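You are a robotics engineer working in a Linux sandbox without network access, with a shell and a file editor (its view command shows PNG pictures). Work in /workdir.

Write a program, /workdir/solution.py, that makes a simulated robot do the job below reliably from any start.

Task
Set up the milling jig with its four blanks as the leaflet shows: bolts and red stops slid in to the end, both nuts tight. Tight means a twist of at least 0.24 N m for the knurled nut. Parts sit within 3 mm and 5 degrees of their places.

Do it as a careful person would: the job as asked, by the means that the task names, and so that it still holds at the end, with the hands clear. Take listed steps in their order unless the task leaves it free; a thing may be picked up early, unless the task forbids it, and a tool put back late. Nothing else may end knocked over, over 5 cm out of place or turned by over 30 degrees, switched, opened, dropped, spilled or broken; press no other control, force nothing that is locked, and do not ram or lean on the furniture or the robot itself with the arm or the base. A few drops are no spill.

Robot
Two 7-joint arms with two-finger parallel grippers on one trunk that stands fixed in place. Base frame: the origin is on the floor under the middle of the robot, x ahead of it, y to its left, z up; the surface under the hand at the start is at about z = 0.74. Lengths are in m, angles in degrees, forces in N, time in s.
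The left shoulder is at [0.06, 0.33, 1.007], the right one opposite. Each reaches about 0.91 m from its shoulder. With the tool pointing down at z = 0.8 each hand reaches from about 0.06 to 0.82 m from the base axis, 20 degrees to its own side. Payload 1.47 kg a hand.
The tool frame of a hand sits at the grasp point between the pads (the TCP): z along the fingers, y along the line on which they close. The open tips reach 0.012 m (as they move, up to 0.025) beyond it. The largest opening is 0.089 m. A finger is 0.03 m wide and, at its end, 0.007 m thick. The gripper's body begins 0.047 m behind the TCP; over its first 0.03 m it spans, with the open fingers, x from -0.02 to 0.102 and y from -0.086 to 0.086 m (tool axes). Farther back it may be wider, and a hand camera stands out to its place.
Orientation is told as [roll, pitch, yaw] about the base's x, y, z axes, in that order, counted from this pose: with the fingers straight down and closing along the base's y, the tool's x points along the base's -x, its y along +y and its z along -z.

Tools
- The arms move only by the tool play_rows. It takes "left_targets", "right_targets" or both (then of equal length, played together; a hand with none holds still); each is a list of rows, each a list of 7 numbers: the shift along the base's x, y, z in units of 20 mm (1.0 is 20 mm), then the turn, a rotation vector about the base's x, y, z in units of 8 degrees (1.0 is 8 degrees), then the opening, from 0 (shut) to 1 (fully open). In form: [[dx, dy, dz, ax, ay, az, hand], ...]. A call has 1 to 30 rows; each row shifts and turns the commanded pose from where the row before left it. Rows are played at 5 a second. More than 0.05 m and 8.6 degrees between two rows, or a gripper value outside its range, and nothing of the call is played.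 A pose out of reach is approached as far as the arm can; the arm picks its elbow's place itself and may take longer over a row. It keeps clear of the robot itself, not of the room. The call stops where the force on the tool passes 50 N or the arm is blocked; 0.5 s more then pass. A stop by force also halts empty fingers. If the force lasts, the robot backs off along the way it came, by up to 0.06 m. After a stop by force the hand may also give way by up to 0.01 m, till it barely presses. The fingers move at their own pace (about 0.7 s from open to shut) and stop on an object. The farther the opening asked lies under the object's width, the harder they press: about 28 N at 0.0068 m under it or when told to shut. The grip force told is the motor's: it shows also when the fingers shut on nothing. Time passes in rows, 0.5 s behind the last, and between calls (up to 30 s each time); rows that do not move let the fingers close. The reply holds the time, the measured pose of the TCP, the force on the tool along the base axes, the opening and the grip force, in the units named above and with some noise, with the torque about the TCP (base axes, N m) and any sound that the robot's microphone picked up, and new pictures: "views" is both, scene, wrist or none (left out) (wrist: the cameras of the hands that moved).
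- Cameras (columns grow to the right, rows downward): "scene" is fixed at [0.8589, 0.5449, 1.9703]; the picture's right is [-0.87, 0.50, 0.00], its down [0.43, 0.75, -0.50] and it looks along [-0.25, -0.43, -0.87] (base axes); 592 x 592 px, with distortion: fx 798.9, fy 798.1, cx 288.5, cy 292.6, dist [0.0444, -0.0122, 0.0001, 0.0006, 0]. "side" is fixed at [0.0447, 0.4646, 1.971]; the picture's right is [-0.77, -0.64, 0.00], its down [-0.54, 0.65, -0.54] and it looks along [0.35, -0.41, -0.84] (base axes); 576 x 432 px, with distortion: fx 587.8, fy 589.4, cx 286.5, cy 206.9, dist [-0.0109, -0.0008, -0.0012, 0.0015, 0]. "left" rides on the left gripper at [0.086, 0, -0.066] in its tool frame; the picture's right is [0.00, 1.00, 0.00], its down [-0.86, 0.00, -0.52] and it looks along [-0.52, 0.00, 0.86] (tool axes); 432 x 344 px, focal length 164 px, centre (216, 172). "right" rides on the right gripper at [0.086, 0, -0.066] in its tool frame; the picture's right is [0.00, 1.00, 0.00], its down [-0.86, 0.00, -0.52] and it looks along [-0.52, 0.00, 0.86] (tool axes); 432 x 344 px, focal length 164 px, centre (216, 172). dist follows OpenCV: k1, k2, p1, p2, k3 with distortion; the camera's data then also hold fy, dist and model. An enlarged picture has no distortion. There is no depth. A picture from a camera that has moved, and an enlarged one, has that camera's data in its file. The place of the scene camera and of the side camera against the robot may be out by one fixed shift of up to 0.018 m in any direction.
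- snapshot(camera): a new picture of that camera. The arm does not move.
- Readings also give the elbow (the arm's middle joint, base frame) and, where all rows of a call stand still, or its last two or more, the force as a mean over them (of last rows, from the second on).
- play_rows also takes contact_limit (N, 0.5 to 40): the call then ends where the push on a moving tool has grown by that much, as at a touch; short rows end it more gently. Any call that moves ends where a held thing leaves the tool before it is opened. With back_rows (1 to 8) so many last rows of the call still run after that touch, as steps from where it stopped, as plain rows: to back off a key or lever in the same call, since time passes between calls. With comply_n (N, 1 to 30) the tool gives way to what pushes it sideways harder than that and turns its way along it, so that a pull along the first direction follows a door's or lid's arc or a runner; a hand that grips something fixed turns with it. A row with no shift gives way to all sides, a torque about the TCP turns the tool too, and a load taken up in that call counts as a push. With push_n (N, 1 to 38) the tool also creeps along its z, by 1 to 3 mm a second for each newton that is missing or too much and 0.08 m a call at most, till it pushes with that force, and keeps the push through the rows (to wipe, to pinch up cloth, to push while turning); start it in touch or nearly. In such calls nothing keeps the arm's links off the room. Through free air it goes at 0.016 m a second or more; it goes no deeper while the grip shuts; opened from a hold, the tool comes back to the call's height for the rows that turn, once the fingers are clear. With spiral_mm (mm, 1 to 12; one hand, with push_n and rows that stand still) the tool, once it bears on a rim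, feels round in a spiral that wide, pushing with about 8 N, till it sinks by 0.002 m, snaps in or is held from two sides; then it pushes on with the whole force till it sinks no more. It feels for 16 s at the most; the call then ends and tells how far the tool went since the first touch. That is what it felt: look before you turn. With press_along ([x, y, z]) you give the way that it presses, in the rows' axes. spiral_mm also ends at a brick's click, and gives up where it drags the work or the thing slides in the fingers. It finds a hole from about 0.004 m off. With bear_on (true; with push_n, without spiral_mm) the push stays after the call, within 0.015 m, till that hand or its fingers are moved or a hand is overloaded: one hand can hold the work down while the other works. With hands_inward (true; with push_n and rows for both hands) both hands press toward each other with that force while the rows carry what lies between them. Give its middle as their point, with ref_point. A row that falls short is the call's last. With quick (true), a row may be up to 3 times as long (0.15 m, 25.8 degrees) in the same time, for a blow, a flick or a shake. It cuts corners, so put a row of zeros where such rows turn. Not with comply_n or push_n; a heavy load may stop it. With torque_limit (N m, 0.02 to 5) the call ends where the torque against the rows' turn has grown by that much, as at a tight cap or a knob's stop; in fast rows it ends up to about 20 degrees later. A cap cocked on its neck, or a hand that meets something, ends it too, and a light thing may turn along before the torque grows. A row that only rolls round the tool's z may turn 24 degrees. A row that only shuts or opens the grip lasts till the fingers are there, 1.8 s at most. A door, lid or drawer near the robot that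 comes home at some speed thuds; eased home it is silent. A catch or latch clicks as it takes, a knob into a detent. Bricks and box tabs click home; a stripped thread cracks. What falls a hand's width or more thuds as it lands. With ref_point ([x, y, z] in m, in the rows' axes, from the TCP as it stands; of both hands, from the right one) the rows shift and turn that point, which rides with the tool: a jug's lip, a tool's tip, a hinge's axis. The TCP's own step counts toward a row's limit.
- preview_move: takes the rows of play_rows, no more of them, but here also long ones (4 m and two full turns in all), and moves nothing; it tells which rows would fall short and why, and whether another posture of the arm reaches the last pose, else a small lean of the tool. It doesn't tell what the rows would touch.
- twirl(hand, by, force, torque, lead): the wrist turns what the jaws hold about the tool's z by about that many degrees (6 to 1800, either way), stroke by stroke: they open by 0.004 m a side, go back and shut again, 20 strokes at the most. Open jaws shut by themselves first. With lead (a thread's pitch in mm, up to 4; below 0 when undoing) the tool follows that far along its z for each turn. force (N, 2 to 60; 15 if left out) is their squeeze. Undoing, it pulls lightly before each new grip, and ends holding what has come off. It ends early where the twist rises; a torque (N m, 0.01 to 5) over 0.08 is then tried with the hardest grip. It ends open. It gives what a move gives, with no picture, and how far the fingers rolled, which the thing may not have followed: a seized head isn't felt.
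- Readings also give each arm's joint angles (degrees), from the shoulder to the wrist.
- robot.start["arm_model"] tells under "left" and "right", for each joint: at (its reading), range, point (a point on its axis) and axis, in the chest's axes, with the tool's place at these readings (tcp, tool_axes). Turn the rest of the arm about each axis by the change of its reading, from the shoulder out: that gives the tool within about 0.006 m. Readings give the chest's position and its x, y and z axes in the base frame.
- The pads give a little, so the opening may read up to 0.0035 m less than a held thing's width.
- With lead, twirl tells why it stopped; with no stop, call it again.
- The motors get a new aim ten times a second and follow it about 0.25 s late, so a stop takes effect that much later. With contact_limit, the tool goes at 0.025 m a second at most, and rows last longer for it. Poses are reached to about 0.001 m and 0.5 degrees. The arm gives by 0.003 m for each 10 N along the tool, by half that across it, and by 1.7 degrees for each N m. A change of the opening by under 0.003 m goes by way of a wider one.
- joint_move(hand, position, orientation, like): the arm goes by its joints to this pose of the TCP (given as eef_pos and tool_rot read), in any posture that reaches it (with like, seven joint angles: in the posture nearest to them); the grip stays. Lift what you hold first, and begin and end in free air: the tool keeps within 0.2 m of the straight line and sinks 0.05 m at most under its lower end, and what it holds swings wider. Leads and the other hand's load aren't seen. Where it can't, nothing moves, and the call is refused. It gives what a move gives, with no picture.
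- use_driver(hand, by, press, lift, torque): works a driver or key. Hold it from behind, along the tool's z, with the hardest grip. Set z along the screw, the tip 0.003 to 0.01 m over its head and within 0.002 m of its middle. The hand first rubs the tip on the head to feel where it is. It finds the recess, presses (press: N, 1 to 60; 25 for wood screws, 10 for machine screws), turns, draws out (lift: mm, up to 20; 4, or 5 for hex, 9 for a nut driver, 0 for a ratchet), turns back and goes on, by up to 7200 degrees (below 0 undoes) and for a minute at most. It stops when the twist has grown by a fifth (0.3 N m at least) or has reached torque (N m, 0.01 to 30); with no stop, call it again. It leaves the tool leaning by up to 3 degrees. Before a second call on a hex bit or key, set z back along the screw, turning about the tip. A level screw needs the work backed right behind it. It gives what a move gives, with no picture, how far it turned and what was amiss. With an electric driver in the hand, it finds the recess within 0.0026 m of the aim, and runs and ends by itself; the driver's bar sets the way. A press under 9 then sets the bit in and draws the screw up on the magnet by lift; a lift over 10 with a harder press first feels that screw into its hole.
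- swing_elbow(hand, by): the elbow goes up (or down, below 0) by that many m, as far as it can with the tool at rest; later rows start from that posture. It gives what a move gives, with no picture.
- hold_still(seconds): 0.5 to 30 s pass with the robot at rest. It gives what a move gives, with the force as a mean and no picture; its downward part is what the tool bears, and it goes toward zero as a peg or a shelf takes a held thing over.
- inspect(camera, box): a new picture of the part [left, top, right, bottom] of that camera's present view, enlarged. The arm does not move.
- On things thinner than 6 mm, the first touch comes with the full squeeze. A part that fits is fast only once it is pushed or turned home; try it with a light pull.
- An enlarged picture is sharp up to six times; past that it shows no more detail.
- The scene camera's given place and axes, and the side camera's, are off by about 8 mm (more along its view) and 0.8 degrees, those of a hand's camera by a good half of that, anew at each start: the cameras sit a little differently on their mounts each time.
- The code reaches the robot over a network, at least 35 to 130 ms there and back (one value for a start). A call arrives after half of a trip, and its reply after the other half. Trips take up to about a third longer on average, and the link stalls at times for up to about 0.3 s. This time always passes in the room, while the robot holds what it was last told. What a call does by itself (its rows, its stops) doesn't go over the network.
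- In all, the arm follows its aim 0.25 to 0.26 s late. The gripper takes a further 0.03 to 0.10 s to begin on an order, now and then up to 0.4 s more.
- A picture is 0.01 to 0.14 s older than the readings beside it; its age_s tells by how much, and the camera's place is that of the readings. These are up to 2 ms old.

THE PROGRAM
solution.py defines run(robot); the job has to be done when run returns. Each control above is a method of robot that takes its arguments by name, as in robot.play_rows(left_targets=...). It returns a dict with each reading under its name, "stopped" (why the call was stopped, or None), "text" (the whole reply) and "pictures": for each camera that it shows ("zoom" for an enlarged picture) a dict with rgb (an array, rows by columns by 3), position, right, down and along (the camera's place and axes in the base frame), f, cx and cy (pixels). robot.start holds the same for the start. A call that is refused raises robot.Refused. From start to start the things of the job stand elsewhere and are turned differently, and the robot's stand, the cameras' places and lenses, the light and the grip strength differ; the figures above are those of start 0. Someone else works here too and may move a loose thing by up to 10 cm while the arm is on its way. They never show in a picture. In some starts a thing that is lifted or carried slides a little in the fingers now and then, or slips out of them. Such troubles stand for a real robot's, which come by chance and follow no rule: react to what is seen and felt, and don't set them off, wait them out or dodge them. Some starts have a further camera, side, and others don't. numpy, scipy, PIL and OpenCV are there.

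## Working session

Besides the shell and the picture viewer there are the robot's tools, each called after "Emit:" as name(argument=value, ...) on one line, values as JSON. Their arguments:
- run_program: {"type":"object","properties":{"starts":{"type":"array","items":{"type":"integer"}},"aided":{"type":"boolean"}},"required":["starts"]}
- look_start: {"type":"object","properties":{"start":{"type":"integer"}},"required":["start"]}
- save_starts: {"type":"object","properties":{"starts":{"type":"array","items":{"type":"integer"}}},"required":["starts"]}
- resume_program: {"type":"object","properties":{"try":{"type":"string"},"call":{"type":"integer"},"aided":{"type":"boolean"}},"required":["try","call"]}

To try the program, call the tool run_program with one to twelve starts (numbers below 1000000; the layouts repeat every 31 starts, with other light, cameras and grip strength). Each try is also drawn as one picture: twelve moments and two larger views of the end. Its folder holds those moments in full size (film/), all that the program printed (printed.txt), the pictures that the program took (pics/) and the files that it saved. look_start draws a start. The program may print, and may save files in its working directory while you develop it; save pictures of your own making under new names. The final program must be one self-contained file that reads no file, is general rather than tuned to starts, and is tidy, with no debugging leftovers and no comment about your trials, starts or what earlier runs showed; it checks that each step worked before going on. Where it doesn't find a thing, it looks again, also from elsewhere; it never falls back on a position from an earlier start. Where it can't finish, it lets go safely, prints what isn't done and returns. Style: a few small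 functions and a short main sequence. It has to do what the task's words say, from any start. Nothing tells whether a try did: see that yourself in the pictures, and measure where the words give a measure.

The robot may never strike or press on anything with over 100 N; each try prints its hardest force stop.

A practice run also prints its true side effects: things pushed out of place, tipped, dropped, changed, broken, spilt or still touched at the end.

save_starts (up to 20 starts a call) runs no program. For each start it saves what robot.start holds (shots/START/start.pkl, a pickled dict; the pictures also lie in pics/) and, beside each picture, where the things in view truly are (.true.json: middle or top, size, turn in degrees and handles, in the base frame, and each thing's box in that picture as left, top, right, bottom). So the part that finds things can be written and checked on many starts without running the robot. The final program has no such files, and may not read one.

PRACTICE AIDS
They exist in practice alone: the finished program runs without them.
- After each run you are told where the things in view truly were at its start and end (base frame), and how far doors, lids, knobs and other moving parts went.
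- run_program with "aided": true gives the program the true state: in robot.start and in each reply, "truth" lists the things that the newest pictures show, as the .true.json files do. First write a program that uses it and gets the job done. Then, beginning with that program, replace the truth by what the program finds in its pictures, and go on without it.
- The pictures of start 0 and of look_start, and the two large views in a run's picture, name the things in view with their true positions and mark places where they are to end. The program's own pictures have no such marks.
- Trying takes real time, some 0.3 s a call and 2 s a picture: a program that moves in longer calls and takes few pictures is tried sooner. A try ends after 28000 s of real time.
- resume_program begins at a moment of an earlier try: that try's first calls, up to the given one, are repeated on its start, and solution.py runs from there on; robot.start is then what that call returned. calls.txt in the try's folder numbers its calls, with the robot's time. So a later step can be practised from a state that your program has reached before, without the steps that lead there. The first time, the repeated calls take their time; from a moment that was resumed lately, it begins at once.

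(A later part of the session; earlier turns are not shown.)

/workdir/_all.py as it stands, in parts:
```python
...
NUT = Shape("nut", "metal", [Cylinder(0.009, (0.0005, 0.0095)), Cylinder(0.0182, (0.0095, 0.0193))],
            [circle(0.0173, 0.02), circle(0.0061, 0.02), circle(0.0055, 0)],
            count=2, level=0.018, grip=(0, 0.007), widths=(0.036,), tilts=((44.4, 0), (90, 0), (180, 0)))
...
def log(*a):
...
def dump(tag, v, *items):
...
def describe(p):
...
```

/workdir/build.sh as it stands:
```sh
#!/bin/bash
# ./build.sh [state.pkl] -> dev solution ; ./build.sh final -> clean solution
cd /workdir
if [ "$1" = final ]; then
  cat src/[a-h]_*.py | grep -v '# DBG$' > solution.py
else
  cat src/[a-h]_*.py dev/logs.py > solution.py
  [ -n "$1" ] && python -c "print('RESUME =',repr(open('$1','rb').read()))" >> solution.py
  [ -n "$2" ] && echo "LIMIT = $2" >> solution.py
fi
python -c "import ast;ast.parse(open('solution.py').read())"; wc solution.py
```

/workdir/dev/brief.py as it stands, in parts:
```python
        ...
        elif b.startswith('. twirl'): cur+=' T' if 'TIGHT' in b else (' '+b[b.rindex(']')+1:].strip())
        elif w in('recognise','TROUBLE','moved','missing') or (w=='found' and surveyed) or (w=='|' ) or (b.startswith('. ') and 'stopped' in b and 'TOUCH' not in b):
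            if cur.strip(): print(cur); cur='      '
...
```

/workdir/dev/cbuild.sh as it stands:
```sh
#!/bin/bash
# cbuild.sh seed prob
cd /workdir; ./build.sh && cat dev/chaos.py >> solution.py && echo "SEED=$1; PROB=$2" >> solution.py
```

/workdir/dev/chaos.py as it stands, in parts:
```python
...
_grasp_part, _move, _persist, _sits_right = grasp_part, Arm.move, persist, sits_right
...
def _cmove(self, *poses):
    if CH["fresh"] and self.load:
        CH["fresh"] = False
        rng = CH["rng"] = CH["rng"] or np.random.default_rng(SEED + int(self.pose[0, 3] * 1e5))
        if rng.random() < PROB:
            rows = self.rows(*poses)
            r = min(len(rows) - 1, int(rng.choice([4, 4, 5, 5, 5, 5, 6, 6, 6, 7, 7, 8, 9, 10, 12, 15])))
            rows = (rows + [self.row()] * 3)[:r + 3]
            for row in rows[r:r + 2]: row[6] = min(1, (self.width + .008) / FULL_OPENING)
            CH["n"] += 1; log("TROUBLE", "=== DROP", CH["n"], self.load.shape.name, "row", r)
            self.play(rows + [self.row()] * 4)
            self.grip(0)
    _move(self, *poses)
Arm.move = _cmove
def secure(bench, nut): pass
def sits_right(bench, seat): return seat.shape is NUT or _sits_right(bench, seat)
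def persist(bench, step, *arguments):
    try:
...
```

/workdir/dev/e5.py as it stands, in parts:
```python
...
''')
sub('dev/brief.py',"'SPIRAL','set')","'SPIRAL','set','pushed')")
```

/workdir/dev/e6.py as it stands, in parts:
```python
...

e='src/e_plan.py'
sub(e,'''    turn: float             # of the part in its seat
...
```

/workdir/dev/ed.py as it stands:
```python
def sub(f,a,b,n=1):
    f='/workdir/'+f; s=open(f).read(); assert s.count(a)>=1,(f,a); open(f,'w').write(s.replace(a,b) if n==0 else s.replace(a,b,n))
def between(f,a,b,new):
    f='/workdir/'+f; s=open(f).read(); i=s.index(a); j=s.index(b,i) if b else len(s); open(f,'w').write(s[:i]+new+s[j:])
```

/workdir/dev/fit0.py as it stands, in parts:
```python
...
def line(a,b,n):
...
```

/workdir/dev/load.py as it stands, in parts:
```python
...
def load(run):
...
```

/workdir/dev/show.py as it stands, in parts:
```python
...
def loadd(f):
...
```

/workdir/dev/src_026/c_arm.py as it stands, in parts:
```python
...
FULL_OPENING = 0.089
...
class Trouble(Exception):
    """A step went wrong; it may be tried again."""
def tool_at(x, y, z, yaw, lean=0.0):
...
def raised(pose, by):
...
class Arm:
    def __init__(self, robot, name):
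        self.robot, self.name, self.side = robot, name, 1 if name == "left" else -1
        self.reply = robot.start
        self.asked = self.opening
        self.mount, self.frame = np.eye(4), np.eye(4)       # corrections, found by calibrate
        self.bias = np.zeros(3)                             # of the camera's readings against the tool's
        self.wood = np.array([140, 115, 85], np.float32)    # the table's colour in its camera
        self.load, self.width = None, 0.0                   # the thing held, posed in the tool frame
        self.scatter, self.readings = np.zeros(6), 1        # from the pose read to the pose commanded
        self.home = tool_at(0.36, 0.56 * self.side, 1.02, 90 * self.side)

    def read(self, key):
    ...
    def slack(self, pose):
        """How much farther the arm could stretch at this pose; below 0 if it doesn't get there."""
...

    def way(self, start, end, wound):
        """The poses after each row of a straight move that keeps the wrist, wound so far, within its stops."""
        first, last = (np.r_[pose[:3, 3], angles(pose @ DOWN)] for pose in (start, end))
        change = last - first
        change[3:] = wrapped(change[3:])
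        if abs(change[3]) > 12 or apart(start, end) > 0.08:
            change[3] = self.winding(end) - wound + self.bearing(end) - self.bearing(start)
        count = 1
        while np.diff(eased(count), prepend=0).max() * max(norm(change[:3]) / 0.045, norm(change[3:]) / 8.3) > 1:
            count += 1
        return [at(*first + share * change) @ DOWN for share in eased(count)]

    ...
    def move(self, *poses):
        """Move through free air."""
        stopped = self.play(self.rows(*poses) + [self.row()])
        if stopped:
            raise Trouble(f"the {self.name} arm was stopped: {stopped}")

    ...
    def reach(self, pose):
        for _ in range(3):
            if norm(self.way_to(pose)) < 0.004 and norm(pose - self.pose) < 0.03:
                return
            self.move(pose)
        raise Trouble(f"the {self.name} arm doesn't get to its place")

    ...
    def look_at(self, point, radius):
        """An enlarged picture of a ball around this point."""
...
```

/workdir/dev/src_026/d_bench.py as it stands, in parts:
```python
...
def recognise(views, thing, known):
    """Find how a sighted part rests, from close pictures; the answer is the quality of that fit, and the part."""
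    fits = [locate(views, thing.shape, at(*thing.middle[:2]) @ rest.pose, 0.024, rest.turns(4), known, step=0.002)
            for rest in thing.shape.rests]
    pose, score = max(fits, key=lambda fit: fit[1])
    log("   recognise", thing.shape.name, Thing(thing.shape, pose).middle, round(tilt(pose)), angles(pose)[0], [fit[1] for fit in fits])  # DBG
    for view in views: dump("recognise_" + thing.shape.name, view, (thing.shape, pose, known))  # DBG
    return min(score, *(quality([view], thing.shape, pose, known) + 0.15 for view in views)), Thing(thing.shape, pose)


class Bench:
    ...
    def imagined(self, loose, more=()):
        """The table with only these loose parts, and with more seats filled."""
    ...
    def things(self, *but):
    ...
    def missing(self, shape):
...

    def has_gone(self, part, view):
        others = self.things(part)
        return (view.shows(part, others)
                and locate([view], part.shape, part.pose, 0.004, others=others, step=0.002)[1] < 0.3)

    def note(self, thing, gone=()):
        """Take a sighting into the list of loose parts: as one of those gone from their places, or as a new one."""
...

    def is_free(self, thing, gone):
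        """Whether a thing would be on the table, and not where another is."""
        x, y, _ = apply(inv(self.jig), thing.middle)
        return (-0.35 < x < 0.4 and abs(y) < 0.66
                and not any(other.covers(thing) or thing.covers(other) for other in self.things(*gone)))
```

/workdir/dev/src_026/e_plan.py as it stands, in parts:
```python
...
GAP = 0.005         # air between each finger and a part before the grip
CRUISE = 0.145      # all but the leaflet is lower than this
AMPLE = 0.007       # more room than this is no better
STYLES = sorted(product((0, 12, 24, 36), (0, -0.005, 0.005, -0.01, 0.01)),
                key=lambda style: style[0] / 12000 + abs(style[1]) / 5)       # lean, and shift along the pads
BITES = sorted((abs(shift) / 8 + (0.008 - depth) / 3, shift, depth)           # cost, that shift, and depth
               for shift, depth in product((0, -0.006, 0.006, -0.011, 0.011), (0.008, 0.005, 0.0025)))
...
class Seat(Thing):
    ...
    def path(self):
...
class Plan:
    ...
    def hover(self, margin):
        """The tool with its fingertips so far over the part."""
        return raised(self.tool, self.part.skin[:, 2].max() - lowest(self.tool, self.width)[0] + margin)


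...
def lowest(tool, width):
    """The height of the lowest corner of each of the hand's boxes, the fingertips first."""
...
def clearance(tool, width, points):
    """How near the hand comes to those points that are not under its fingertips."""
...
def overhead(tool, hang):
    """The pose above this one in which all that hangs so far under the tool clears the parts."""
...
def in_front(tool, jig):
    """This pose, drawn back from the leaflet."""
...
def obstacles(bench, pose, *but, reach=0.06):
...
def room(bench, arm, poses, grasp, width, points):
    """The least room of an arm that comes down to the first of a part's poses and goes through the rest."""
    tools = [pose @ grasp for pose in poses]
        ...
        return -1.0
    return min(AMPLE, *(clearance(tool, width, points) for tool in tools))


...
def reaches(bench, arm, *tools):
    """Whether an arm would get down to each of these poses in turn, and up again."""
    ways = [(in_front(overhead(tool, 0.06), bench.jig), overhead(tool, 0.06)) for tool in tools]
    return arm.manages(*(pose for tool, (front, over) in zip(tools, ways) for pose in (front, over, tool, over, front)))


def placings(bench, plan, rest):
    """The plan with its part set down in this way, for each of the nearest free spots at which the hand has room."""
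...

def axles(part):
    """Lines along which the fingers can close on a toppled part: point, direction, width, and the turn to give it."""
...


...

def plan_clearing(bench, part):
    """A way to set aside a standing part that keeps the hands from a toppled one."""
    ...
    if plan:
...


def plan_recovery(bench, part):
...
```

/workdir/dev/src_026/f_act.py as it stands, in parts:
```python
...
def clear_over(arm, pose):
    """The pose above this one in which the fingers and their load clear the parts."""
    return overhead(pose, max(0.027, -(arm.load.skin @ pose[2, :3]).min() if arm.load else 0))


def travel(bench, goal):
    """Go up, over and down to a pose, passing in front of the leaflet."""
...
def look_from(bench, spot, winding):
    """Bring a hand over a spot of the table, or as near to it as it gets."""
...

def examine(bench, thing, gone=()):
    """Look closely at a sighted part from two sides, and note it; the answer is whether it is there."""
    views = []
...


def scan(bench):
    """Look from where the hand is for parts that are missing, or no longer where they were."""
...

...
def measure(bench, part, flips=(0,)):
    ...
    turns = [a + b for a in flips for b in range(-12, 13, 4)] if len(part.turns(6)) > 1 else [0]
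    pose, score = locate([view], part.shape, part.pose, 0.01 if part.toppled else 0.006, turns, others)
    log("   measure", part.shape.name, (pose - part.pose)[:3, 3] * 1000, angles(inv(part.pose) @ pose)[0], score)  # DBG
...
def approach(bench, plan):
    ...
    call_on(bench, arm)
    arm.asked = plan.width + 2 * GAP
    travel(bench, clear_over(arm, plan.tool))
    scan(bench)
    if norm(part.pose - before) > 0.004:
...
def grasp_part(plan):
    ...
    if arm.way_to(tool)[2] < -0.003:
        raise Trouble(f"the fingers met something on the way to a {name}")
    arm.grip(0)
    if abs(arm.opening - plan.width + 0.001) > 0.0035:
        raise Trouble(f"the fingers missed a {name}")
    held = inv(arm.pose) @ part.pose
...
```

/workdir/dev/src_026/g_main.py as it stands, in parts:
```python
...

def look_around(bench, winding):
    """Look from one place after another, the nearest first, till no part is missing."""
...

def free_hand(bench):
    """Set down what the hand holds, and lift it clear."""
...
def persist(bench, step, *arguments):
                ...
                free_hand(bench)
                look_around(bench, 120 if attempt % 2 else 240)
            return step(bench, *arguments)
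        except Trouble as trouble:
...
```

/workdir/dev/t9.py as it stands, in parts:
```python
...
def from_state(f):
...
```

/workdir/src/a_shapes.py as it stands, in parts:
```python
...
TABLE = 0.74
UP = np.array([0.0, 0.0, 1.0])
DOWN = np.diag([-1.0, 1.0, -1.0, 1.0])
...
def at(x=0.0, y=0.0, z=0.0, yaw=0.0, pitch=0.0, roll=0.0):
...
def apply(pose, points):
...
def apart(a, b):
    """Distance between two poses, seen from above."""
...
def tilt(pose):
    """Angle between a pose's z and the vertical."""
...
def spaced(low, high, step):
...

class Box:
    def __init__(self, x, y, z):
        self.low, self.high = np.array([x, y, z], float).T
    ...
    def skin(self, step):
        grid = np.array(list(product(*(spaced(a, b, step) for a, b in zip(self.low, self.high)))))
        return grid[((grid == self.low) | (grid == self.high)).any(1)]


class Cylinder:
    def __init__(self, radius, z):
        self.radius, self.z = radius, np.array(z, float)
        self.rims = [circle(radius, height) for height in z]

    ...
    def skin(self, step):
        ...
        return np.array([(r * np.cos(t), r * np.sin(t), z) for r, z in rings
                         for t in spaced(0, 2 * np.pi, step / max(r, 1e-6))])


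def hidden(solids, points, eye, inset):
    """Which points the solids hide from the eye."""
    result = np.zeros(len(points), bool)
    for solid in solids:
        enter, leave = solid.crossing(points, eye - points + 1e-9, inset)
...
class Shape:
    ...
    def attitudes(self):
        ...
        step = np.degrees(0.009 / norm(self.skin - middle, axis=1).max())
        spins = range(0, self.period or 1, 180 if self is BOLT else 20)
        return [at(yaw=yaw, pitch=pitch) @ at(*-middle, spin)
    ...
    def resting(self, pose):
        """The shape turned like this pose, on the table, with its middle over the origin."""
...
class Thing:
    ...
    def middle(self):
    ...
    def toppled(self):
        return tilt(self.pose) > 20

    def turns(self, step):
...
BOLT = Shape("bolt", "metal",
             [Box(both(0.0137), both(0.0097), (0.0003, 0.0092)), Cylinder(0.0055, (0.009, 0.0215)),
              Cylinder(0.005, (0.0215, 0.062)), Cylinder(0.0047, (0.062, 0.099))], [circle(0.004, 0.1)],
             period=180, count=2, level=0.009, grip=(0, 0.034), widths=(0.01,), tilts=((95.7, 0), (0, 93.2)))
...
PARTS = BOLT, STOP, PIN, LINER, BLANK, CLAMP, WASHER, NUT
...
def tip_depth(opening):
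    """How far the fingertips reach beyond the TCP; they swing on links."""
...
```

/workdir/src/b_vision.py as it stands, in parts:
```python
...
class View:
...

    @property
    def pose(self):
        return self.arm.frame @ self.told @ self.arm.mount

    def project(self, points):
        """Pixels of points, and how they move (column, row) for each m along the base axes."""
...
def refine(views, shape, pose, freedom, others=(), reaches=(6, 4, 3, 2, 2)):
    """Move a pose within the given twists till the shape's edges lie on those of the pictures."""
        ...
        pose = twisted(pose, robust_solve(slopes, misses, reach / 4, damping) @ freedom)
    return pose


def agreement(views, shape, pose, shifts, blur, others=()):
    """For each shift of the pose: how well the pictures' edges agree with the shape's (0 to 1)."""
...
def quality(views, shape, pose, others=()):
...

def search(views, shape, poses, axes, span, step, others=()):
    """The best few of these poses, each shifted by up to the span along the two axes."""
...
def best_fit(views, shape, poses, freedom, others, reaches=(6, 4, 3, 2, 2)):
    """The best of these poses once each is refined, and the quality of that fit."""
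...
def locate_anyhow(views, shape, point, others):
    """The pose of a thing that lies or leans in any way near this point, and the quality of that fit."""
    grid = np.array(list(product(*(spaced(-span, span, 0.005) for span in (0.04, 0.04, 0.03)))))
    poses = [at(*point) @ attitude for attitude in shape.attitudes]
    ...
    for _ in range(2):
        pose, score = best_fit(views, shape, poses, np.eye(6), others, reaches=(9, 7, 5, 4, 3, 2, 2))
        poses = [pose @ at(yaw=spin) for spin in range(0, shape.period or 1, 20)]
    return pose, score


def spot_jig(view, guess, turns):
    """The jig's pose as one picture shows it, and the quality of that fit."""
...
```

```bash
cd /workdir/dev && cat > e7.py <<'EOF'
from ed import *
A,B,C,D,E,F,G=['src/'+n for n in 'a_shapes.py b_vision.py c_arm.py d_bench.py e_plan.py f_act.py g_main.py'.split()]
sub(A,'''class Box:
''','''def inner(low, high):
    """Places between these bounds at which a finger can get a hold."""
    return spaced(low + 0.005, high - 0.005, 0.013) if high - low > 0.017 else [(low + high) / 2]


class Box:
''')
sub(A,'''        return grid[((grid == self.low) | (grid == self.high)).any(1)]
''','''        return grid[((grid == self.low) | (grid == self.high)).any(1)]

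    def pinches(self, up):
        for way in np.eye(3):
            marks = [[(a + b) / 2] if across else inner(a, b) for a, b, across in zip(self.low, self.high, way)]
            yield from ((point, way, (self.high - self.low) @ way) for point in product(*marks))
''')
sub(A,'''                         for t in spaced(0, 2 * np.pi, step / max(r, 1e-6))])
''','''                         for t in spaced(0, 2 * np.pi, step / max(r, 1e-6))])

    def pinches(self, up):
        level = np.degrees(np.arctan2(up[0], -up[1]))
        for z, turn in product(inner(*self.z), (0, 45, 90, 135) if abs(up[2]) > 0.95 else [0]):
            yield (0, 0, z), at(yaw=level + turn)[:3, 0], 2 * self.radius
''')
sub(A,"180 if self is BOLT else 20)","180 if self is BOLT else 30)")
sub(A,'''        return tilt(self.pose) > 20
''','''        """Whether it rests in any other way than upright on the table."""
        return tilt(self.pose) > 1 or self.pose[2, 3] > TABLE + 0.001
''')
# ---- arm
sub(C,'''        self.home = tool_at(''','''        self.failures = []                                  # the poses at which it came to grief
        self.home = tool_at(''')
sub(C,'''    def way(self, start, end, wound):''','''    def failure(self, pose, what):
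        self.failures.append(pose)
        return Trouble(f"the {self.name} hand {what}")

    def has_failed(self, pose):
        """How often something went wrong with the hand turned like this, at this place or over it."""
        return sum(apart(pose, other) < 0.03 and norm((pose - other)[:3, :3]) < 0.6 for other in self.failures)

    def way(self, start, end, wound):''')
sub(C,'''raise Trouble(f"the {self.name} arm was stopped: {stopped}")''','''raise self.failure(poses[-1], f"was stopped: {stopped}")''')
sub(C,'''raise Trouble(f"the {self.name} arm doesn't get to its place")''','''raise self.failure(pose, "doesn't get to its place")''')
# ---- plan
sub(E,'''        """The tool with its fingertips so far over the part."""
        return raised(self.tool, self.part.skin[:, 2].max() - lowest(self.tool, self.width)[0] + margin)
''','''        """The tool drawn up along its pads, till its fingertips are so far over the part."""
        rise = self.part.skin[:, 2].max() - lowest(self.tool, self.width)[0] + margin
        way = UP - self.tool[:3, 1] * self.tool[2, 1]
        return at(*way * rise / way[2]) @ self.tool
''')
sub(E,'''    return min(AMPLE, *(clearance(tool, width, points) for tool in tools))
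''','''    return min(AMPLE, *(clearance(tool, width, points) for tool in tools)) - 0.0045 * arm.has_failed(tools[0])
''')
sub(E,'''    ways = [(in_front(overhead(tool, 0.06), bench.jig), overhead(tool, 0.06)) for tool in tools]
''','''    ways = [(in_front(overhead(tool, HANG), bench.jig), overhead(tool, HANG)) for tool in tools]
''')
sub(E,'''AMPLE = 0.007 ''','''HANG = 0.027        # of the empty fingers under the TCP
AMPLE = 0.007 ''')
sub(F,"max(0.027, -(","max(HANG, -(")
between(E,'def axles(part):','def plan_clearing(','''def pinches(part):
    """Lines along which the fingers can close on a toppled part, the best first: point, direction and width."""
    shape, up = part.shape, part.pose[2, :3]
    x, z = shape.grip
    lines = [line for solid in shape.solids for line in solid.pinches(up)] + [((x, 0, z), UP, shape.height)]
    lines.sort(key=lambda line: norm(np.array([x, 0, z + 0.008]) - line[0]) + abs(up @ line[1]) / 30)
    return [(apply(part.pose, point if way is not UP else [x, 0, width / 2]), part.pose[:3, :3] @ way, width)
            for point, way, width in lines if abs(up @ way) < 0.6 and width + 2 * GAP < FULL_OPENING]


def turns_to_rest(part, frame, rising):
    """Turns about the y of this frame after which a part can be set down: nearer to upright, or else as it lies."""
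    x, y, z = part.pose[:3, 2] @ frame[:3, :3]
    shape, lean = part.shape, np.degrees(np.arctan2(x, z))
    if abs(y) > 0.7:
        return [] if rising else [0]
    if not rising:
        return [min((side * tilt(rest.pose) - lean for rest in shape.rests for side in (1, -1)), key=abs)]
    goal = 90 if abs(lean) > 125 else shape.settles if abs(lean) > 60 else 0
    return {goal - lean, -goal - lean}


def lying_grasps(part, point, way, rising):
    """Poses of the fingertips that pinch a toppled part along this line, each with how the part is to rest."""
    for x, y, z in (way, -way):
        yaw = np.degrees(np.arctan2(-x, y))
        frame = at(*point, yaw, roll=np.degrees(np.arcsin(z)))
        for turn in turns_to_rest(part, frame, rising):
            rest = part.shape.resting(at(yaw=yaw, pitch=turn) @ inv(frame) @ part.pose)
            yield from ((frame @ tool_at(0, 0, 0, 0, lean), rest) for lean in LEANS)


def best_bite(bench, arm, part, tips, width, rest, points):
    """The best plan to take a part with the fingertips at or a little beside this pose."""
    best = Plan(-1, -1, *[None] * 6)
    for cost, shift, depth in BITES:
        tool = tips @ at(shift, 0, depth - tip_depth(width))
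        grasp = inv(part.pose) @ tool
        cost += max(tilt(tool @ DOWN), tilt(rest @ grasp @ DOWN)) / 30000 + abs(arm.winding(tool) - 180) / 100000
        if AMPLE - cost <= best.merit or arm.slack(tool) < 0:
            break
        if (min(*lowest(tool, width), *lowest(rest @ grasp, width)) > TABLE + 0.0008
                and clearance(tool, width + 0.002, part.skin) > 0):
            space = room(bench, arm, [part.pose], grasp, width, points)
            best = max(best, Plan(space - cost, space, arm, part, grasp, width, None), key=lambda plan: plan.merit)
    return best


def lying_plans(bench, part, pinch, rising, least, suits=lambda pose: True):
    """Ways with this much room to pinch a toppled part and to set it down, turned toward upright or not."""
    (point, way, width), points = pinch, obstacles(bench, part.pose, part, reach=0.3)
    plans = [(best_bite(bench, arm, part, tips, width, rest, points), rest)
             for (tips, rest), arm in product(lying_grasps(part, point, way, rising), bench.arms)]
    for plan, rest in sorted(plans, key=lambda pair: -pair[0].merit)[:6]:
        if plan.room > least and reaches(bench, plan.arm, plan.tool):
            for placing in placings(bench, plan, rest):
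                if suits(placing.seat.pose) and reaches(bench, plan.arm, plan.tool, placing.seat.pose @ plan.grasp):
                    yield placing


def plan_righting(bench, part, least):
    """A way to stand a toppled part up, or else to lay it where that can be done; None if there is none."""
    def suits(pose):
        laid = Thing(part.shape, pose)
        return any(any(lying_plans(without, laid, pinch, True, 0.003)) for pinch in pinches(laid)[:2])

    without = bench.imagined(other for other in bench.loose if other is not part)
    for pinch in pinches(part):
        for plan in chain(lying_plans(bench, part, pinch, True, least),
                          lying_plans(bench, part, pinch, False, least, suits)):
            return plan


''')
sub(E,'''BITES = sorted(''','''LEANS = -30, -21, -12, 0, 15, 30, 45, 60, 69                                  # of the hand at a toppled part
BITES = sorted(''')
# ---- act
between(F,'def examine(','def scan(','''def look_closely(bench, point, radius, windings):
    """Enlarged pictures of a point from these sides."""
    views = []
    for winding in sorted(windings, key=lambda winding: abs(winding - bench.arm.winding(bench.arm.pose))):
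        look_from(bench, at(*point), winding)
        views.append(bench.arm.look_at(point, radius))
    return views


def examine(bench, thing, gone=()):
    """Look closely at a sighted part, and note it; the answer is whether it is there."""
    views = look_closely(bench, thing.middle, max(0.06, 0.85 * thing.shape.height), (100, 260))
    score, thing = recognise(views, thing, bench.things(*gone))
    return score > 0.4 and bench.note(thing, gone)


def rummage(bench, point):
    """Look near a point for missing parts that lie or lean on other things, and confirm them from new sides."""
    views = look_closely(bench, point, 0.085, (100, 180, 260))
    for shape in filter(bench.missing, PARTS):
        known = bench.things()
        part = Thing(shape, locate_anyhow(views, shape, point, known))
        log("   rummage", shape.name, point, part.middle, round(tilt(part.pose)), [quality([v], shape, part.pose, known) for v in views])  # DBG
        if bench.could_hold(part) and worst_quality(views, part, known) > 0.3:
            more = look_closely(bench, part.middle, 0.07, (140, 220))
            part.pose = refine(views + more, shape, part.pose, np.eye(6), known)
            log("   rummage again", part.middle, round(tilt(part.pose)), [quality([v], shape, part.pose, known) for v in views + more])  # DBG
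            for view in views + more: dump("rummage_" + shape.name, view, (shape, part.pose, known))  # DBG
            if worst_quality(more, part, known) > (0.36 if shape is BOLT else 0.45):
                log("   found", shape.name, "astray")  # DBG
                bench.loose.append(part)


''')
sub(F,'''    arm.asked = plan.width + 2 * GAP
    travel(bench, clear_over(arm, plan.tool))
    scan(bench)''','''    arm.asked = plan.width + 2 * GAP - max(0, 0.003 - plan.room)
    travel(bench, clear_over(arm, plan.tool))
    scan(bench)''')
sub(F,"0.01 if part.toppled else 0.006","0.01 if tilt(part.pose) > 20 else 0.006")
sub(F,'''raise Trouble(f"the fingers met something on the way to a {name}")''','''raise arm.failure(tool, f"met something on the way to a {name}")''')
sub(F,'''raise Trouble(f"the fingers missed a {name}")''','''raise arm.failure(tool, f"missed a {name}")''')
# ---- vision, bench
sub(B,'''def search(views''','''def worst_quality(views, thing, others):
    return min(quality([view], thing.shape, thing.pose, others) for view in views)


def search(views''')
sub(B,'''near this point, and the quality of that fit."""
    grid''','''near this point."""
    grid''')
sub(B,'''        pose, score = best_fit(views, shape, poses, np.eye(6), others, reaches=(9, 7, 5, 4, 3, 2, 2))
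''','''        pose = best_fit(views, shape, poses, np.eye(6), others, reaches=(9, 7, 5, 4, 3, 2, 2))[0]
''')
sub(B,'''    return pose, score


def spot_jig''','''    return pose


def spot_jig''')
sub(D,'''    return min(score, *(quality([view], thing.shape, pose, known) + 0.15 for view in views)), Thing(thing.shape, pose)
''','''    part = Thing(thing.shape, pose)
    return min(score, worst_quality(views, part, known) + 0.15), part
''')
sub(D,'''    def is_free(self, thing, gone):''','''    def could_hold(self, part):
        """Whether a part would be over the table, and not where another is."""
        return (part.skin[:, 2].min() > TABLE - 0.004
                and all(norm(part.middle - other.middle) > 0.012 for other in self.loose + self.mounted))

    def nooks(self, near):
        """Points around a pose where a part may have come to rest on or against something, the nearest first."""
        skins = np.vstack([thing.skin for thing in self.things()])
        feet = KDTree(skins[skins[:, 2] < TABLE + 0.05])
        points = [np.r_[near[:2, 3] + step, TABLE + 0.037] for step in product(spaced(-0.24, 0.24, 0.08), repeat=2)]
        return sorted((point for point in points if feet.query(point)[0] < 0.065),
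                      key=lambda point: norm(point - near[:3, 3]))

    def is_free(self, thing, gone):''')
sub(D,'''    def has_gone(self''','''    @property
    def complete(self):
        return not any(self.missing(shape) for shape in PARTS)

    def has_gone(self''')
between(G,'def look_around(','def free_hand(','''def look_around(bench, attempt):
    """Look from one place after another, the nearest first, till no part is missing."""
    here = bench.arm.pose
    spots = [bench.jig @ at(x, y) for x, y in product((-0.22, -0.07, 0.08), spaced(-0.5, 0.5, 0.17))]
    scan(bench)
    for spot in sorted(spots, key=lambda spot: apart(spot, here)):
        if not bench.complete:
            look_from(bench, spot, 120 if attempt % 2 else 240)
            scan(bench)
    for point in bench.nooks(here)[:16]:
        if not bench.complete and attempt < 4:
            rummage(bench, point)
    log("missing", [(s.name, bench.missing(s)) for s in PARTS if bench.missing(s)])  # DBG


''')
sub(G,"look_around(bench, 120 if attempt % 2 else 240)\n            return","look_around(bench, attempt)\n            return")
sub('dev/chaos.py',"look_around(bench, 120 if attempt % 2 else 240)","look_around(bench, attempt)")
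EOF
python e7.py && cat > t22.py <<'EOF'
"""recovery plans for the dead ends of the chaos run"""
from show import *
from t9 import from_state
import re,os
for r in sys.argv[1:]:
    D=f'/workdir/runs/{r}'; b=from_state(sorted(glob.glob(D+'/state*'))[-1])
    cache=f'/workdir/dev/lost_{r}.pkl'
    if not os.path.exists(cache):
        lost=[np.array(m.split(),float) for m in re.findall(r'=== LOST \w+ \w+ \[([^\]]*)\]',open(D+'/log.txt').read())]
        F=[f for f in sorted(glob.glob(D+'/d*_lost_*.pkl')) if 'wide' not in f]; out=[]
        for k,c in enumerate(lost):
            V=[loadd(f)[0] for f in F[3*k:3*k+3]]; shape=getattr(S,F[3*k].split('_')[-1][:-4].upper())
            if b.missing(shape): out.append((shape.name,locate_anyhow(V,shape,c,b.things())))
        pickle.dump(out,open(cache,'wb'))
    b.loose+=[Thing(getattr(S,n.upper()),p) for n,p in pickle.load(open(cache,'rb'))]
    for k in range(7):
        T=[p for p in b.loose if p.toppled]
        for part in T:
            t=time.time(); p=plan_recovery(b,part)
            print(r,part.shape.name,apply(inv(b.jig),part.middle).round(3),'tilt %.0f'%tilt(part.pose),'->',p and (describe(p),'at',apply(p.grasp,[0,0,tip_depth(p.width)]).round(3),'tilt %.0f'%tilt(p.seat.pose),'lean %.0f'%tilt(p.seat.pose@p.grasp@DOWN)),'%.0fs'%(time.time()-t),flush=True)
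            if p:
                p.part.pose=p.seat.pose@at(yaw=p.turn)
                if 0<tilt(p.part.pose)<p.part.shape.settles+1: p.part.pose=at(*p.part.middle[:2],TABLE)
                break
        else: break
EOF
(timeout 570 python t22.py 026_start68 026_start66 026_start70 026_start62 > /tmp/a.txt 2>&1 & timeout 570 python t22.py 026_start64 026_start71 026_start72 026_start73 >/tmp/b.txt 2>&1; wait); cat /tmp/a.txt /tmp/b.txt | cut -c1-260; rm -f log.txt
```

```text
026_start68 pin [ 0.062 -0.043  0.008] tilt 90 -> ('pin    right room  6.2 from [ 0.606 -0.109] yaw -173 lean  0 w 49 shift 12 psi 163 -> [ 0.374 -0.107] yaw -173 psi 149', 'at', array([ 0.005, -0.011,  0.024]), 'tilt 90', 'lean 0') 2s
026_start68 pin [-0.17  -0.04   0.008] tilt 90 -> ('pin    right room  7.0 from [ 0.374 -0.107] yaw  -83 lean 21 w 16 shift 1 psi 238 -> [ 0.371 -0.082] yaw  142 psi 100', 'at', array([0.001, 0.   , 0.019]), 'tilt 0', 'lean 69') 0s
026_start66 stop [ 0.158 -0.038  0.008] tilt 98 -> ('stop   right room  7.0 from [ 0.816 -0.087] yaw  178 lean 30 w 44 shift 14 psi 160 -> [ 0.482 -0.156] yaw -137 psi 201', 'at', array([-0.   ,  0.   ,  0.002]), 'tilt 98', 'lean 30') 1s
026_start66 stop [-0.171 -0.119  0.008] tilt 98 -> ('stop   left  room  7.0 from [ 0.482 -0.156] yaw -137 lean 60 w 16 shift 7 psi 276 -> [ 0.468 -0.169] yaw   -2 psi  51', 'at', array([-0.014,  0.007,  0.026]), 'tilt 0', 'lean 38') 0s
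026_start70 stop [-0.126 -0.025  0.008] tilt 98 -> ('stop   left  room -1.3 from [0.46  0.048] yaw   99 lean  0 w 16 shift 3 psi 137 -> [0.39 0.03] yaw   54 psi 102', 'at', array([-0.014,  0.003,  0.046]), 'tilt 98', 'lean 0') 12s
026_start70 stop [-0.21  -0.04   0.008] tilt 98 -> ('stop   left  room  7.0 from [0.39 0.03] yaw -126 lean 60 w 16 shift 7 psi 282 -> [0.378 0.014] yaw   99 psi 147', 'at', array([-0.014, -0.007,  0.026]), 'tilt 0', 'lean 38') 0s
026_start62 liner [-0.014  0.019  0.066] tilt 64 -> ('liner  right room -0.1 from [ 0.537 -0.014] yaw -120 lean 30 w 44 shift 5 psi 208 -> [0.334 0.074] yaw -120 psi 184', 'at', array([ 0.005, -0.   ,  0.021]), 'tilt 0', 'lean 34') 14s
026_start62 liner [-0.014  0.019  0.066] tilt 64 -> ('liner  right room  7.0 from [ 0.537 -0.015] yaw -120 lean 30 w 44 shift 5 psi 208 -> [ 0.374 -0.166] yaw  -30 psi 300', 'at', array([-0.005,  0.   ,  0.015]), 'tilt 0', 'lean 34') 0s
026_start64 bolt [ 0.054 -0.021  0.025] tilt 117 -> ('bolt   left  room  7.0 from [0.646 0.124] yaw  179 lean 27 w 9 shift 7 psi 200 -> [0.423 0.151] yaw  179 psi 206', 'at', array([-0.006,  0.004,  0.005]), 'tilt 90', 'lean 0') 13s
026_start64 bolt [-0.17  -0.     0.017] tilt 90 -> ('bolt   right room  7.0 from [0.423 0.151] yaw  -91 lean 45 w 10 shift 1 psi 219 -> [0.422 0.101] yaw  -46 psi 262', 'at', array([ 0.001, -0.001,  0.037]), 'tilt 0', 'lean 45') 0s
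026_start71 bolt [-0.077 -0.148  0.027] tilt 93 -> ('bolt   right room  7.0 from [0.515 0.008] yaw -175 lean 12 w 9 shift 21 psi 147 -> [0.422 0.117] yaw -176 psi 133', 'at', array([-0.021, -0.001,  0.005]), 'tilt 90', 'lean 12') 8s
026_start71 bolt [-0.17 -0.04  0.01] tilt 90 -> ('bolt   left  room  7.0 from [0.422 0.117] yaw   94 lean 12 w 10 shift 5 psi 130 -> [0.426 0.107] yaw -131 psi 263', 'at', array([ 0.   , -0.005,  0.046]), 'tilt 0', 'lean 78') 0s
026_start72 liner [-0.265 -0.16   0.021] tilt 90 -> ('liner  left  room  7.0 from [ 0.335 -0.147] yaw   57 lean 30 w 44 shift 7 psi 120 -> [ 0.382 -0.242] yaw -168 psi 254', 'at', array([ 0.007, -0.   ,  0.024]), 'tilt 0', 'lean 60') 0s
026_start72 liner [ 0.    -0.045  0.053] tilt 107 -> ('liner  left  room  7.0 from [ 0.598 -0.062] yaw  111 lean  0 w 44 shift 8 psi 146 -> [0.388 0.023] yaw  111 psi 153', 'at', array([ 0.008, -0.   ,  0.03 ]), 'tilt 90', 'lean 17') 1s
026_start72 liner [-0.21   0.039  0.022] tilt 90 -> ('liner  right room  7.0 from [0.388 0.023] yaw  -69 lean 30 w 44 shift 7 psi 241 -> [0.382 0.038] yaw  156 psi 106', 'at', array([ 0.007, -0.   ,  0.024]), 'tilt 0', 'lean 60') 0s
026_start73 bolt [ 0.03  -0.132  0.047] tilt 72 -> ('bolt   right room  7.0 from [ 0.521 -0.175] yaw -179 lean  0 w 10 shift 5 psi 163 -> [ 0.328 -0.122] yaw  136 psi  95', 'at', array([0.005, 0.   , 0.045]), 'tilt 0', 'lean 72') 0s
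```

```bash
cd /workdir/dev && python - <<'EOF'
from ed import *
sub('src/e_plan.py',"clearance(tool, width + 0.002, part.skin) > 0):","clearance(tool, width + 0.004, part.skin) > 0.0012):")
EOF
(timeout 570 python t18.py 1 10 bolt stop pin > /tmp/a.txt 2>&1 & timeout 570 python t18.py 1 10 liner blank clamp washer nut >/tmp/b.txt 2>&1; wait); cat /tmp/a.txt /tmp/b.txt | cut -c1-330; rm -f log.txt
```

```text
bolt 96 fail 0 / 10 1.3s 
    m(0>0 r7)U(60>36 r7)  m(0>0 r7)U(21>75 r7)  m(0>0 r7)U(30>66 r7)  U(30>66 r7)  U(12>84 r7)  m(15>15 r7)U(30>66 r7)  U(16>15 r7)U(21>69 r7)  U(30>66 r7)  U(21>75 r7)  m(0>0 r7)U(30>66 r7)
bolt 93 fail 0 / 10 0.5s 
    m(0>0 r7)U(30>63 r7)  m(0>0 r7)U(45>48 r7)  U(45>48 r7)  m(0>0 r7)U(45>48 r7)  U(60>33 r7)  m(0>0 r6)U(45>48 r7)  U(12>81 r7)  U(45>48 r7)  U(30>63 r7)  U(30>63 r7)
stop 98 fail 1 / 10 1.9s 
    m(0>0 r7)U(60>38 r6)  m(0>0 r5)U(60>38 r7)  m(21>21 r3)U(60>38 r7)  m(0>0 r7)U(60>38 r7)  m(0>0 r7)U(60>38 r7)  X[ 0.13 -0.18]  m(30>30 r4)U(60>38 r7)  m(0>0 r7)U(60>38 r7)  m(0>0 r7)U(60>38 r7)  m(0>0 r5)U(60>38 r7)
stop 98 fail 0 / 10 1.6s 
    m(0>0 r7)U(60>38 r7)  m(0>0 r7)U(60>38 r7)  U(60>38 r6)  m(15>15 r4)U(60>38 r7)  m(0>0 r7)U(60>38 r7)  m(0>0 r7)U(60>38 r7)  m(0>0 r7)U(60>38 r7)  m(15>15 r7)U(60>38 r7)  m(0>0 r7)U(60>38 r7)  m(0>0 r7)U(60>38 r7)
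stop 90 fail 0 / 10 0.3s 
    U(21>69 r7)  U(45>45 r7)  U(45>45 r7)  U(12>78 r7)  U(30>60 r7)  U(45>45 r7)  U(45>45 r7)  U(12>78 r6)  U(30>60 r7)  U(21>69 r7)
stop 90 fail 0 / 10 0.6s 
    U(30>60 r7)  U(21>69 r7)  m(0>0 r5)U(30>60 r7)  U(21>69 r4)  U(12>78 r6)  U(30>60 r7)  m(0>0 r7)U(60>30 r7)  U(30>60 r7)  U(12>78 r7)  m(0>0 r4)U(12>78 r7)
stop 145 fail 0 / 10 1.1s 
    U(12>43 r7)U(30>60 r7)  U(12>43 r7)U(21>69 r7)  U(12>43 r7)U(45>45 r7)  U(21>34 r7)U(45>45 r7)  U(21>34 r7)U(45>45 r7)  U(21>34 r7)U(30>60 r7)  U(21>34 r7)U(30>60 r7)  U(21>34 r5)U(30>60 r7)  AU(0>55 r7)U(45>45 r7)  U(21>34 r7)U(45>45 r7)
pin 90 fail 1 / 10 1.0s 
    X[ 0.31 -0.27]  U(30>60 r7)  U(21>69 r7)  m(0>0 r7)U(30>60 r7)  m(30>30 r7)U(30>60 r7)  m(15>15 r7)U(30>60 r7)  m(0>0 r7)U(60>30 r7)  U(30>60 r7)  Am(0>0 r5)U(30>60 r7)  U(30>60 r7)
liner 90 fail 0 / 10 0.8s 
    U(45>45 r3)  m(15>15 r7)U(30>60 r7)  m(0>0 r7)U(30>60 r7)  m(15>15 r7)U(30>60 r7)  m(0>0 r7)U(30>60 r7)  m(15>15 r7)U(30>60 r7)  U(30>60 r7)  m(15>15 r7)U(30>60 r7)  m(0>0 r7)U(30>60 r7)  U(45>45 r7)
blank 76 fail 0 / 10 0.8s 
    U(30>46 r7)  U(45>31 r7)  U(0>76 r7)  m(15>15 r7)U(30>46 r7)  U(30>46 r7)  U(30>46 r7)  U(45>31 r7)  m(15>15 r7)U(30>46 r7)  U(0>76 r5)  U(30>46 r7)
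blank 180 fail 0 / 10 1.4s 
    m(0>0 r7)U(30>60 r7)U(12>78 r7)  m(0>0 r7)U(30>60 r7)U(12>78 r7)  U(30>60 r7)U(45>45 r7)  m(0>0 r7)U(30>60 r7)U(45>45 r7)  m(0>0 r7)U(30>60 r7)U(45>45 r7)  U(30>60 r7)U(45>45 r7)  U(30>60 r7)U(21>69 r7)  U(30>60 r7)U(45>45 r7)  m(30>30 r7)m(0>0 r7)U(30>60 r7)U(12>78 r7)  U(30>60 r7)U(45>45 r7)
clamp 90 fail 0 / 10 0.6s 
    U(30>20 r7)  U(0>50 r7)  U(15>65 r7)  U(21>29 r7)  U(21>29 r7)  m(0>0 r7)U(30>20 r7)  U(30>20 r7)  U(15>35 r4)  U(21>29 r7)  U(21>29 r7)
washer 90 fail 0 / 10 0.4s 
    U(21>24 r7)  U(15>30 r7)  U(21>24 r7)  U(21>24 r7)  U(12>33 r7)  U(12>33 r7)  U(0>45 r7)  U(21>24 r7)  U(30>15 r7)  U(15>30 r7)
nut 44 fail 0 / 10 0.2s 
    U(0>44 r7)  U(30>14 r7)  U(21>23 r7)  U(0>44 r7)  U(15>59 r7)  U(30>14 r7)  U(30>14 r7)  U(21>23 r7)  U(21>23 r7)  U(21>23 r7)
nut 90 fail 0 / 10 0.6s 
    m(0>0 r7)U(60>30 r7)  U(21>69 r7)  U(21>69 r7)  U(60>30 r7)  U(21>69 r7)  m(15>15 r7)U(21>69 r7)  m(15>15 r6)U(60>30 r7)  m(0>0 r7)U(60>30 r7)  U(21>69 r7)  U(21>69 r7)
```

```bash
cd /workdir && python - <<'EOF'
import sys; sys.path.insert(0,'dev')
from ed import *
sub('dev/chaos.py','''def secure(bench, nut): pass
def sits_right(bench, seat): return seat.shape is NUT or _sits_right(bench, seat)
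''','')
sub('dev/chaos.py','[4, 4, 5, 5, 5, 5, 6, 6, 6, 7, 7, 8, 9, 10, 12, 15]','[4, 5, 5, 6, 6, 7, 7, 8, 8, 9, 10, 11, 12, 15]')
sub('dev/brief.py',"w in('recognise',","w in('recognise','rummage',")
EOF
dev/cbuild.sh 7 0.25
```

```text
 1884 11406 89783 solution.py
```

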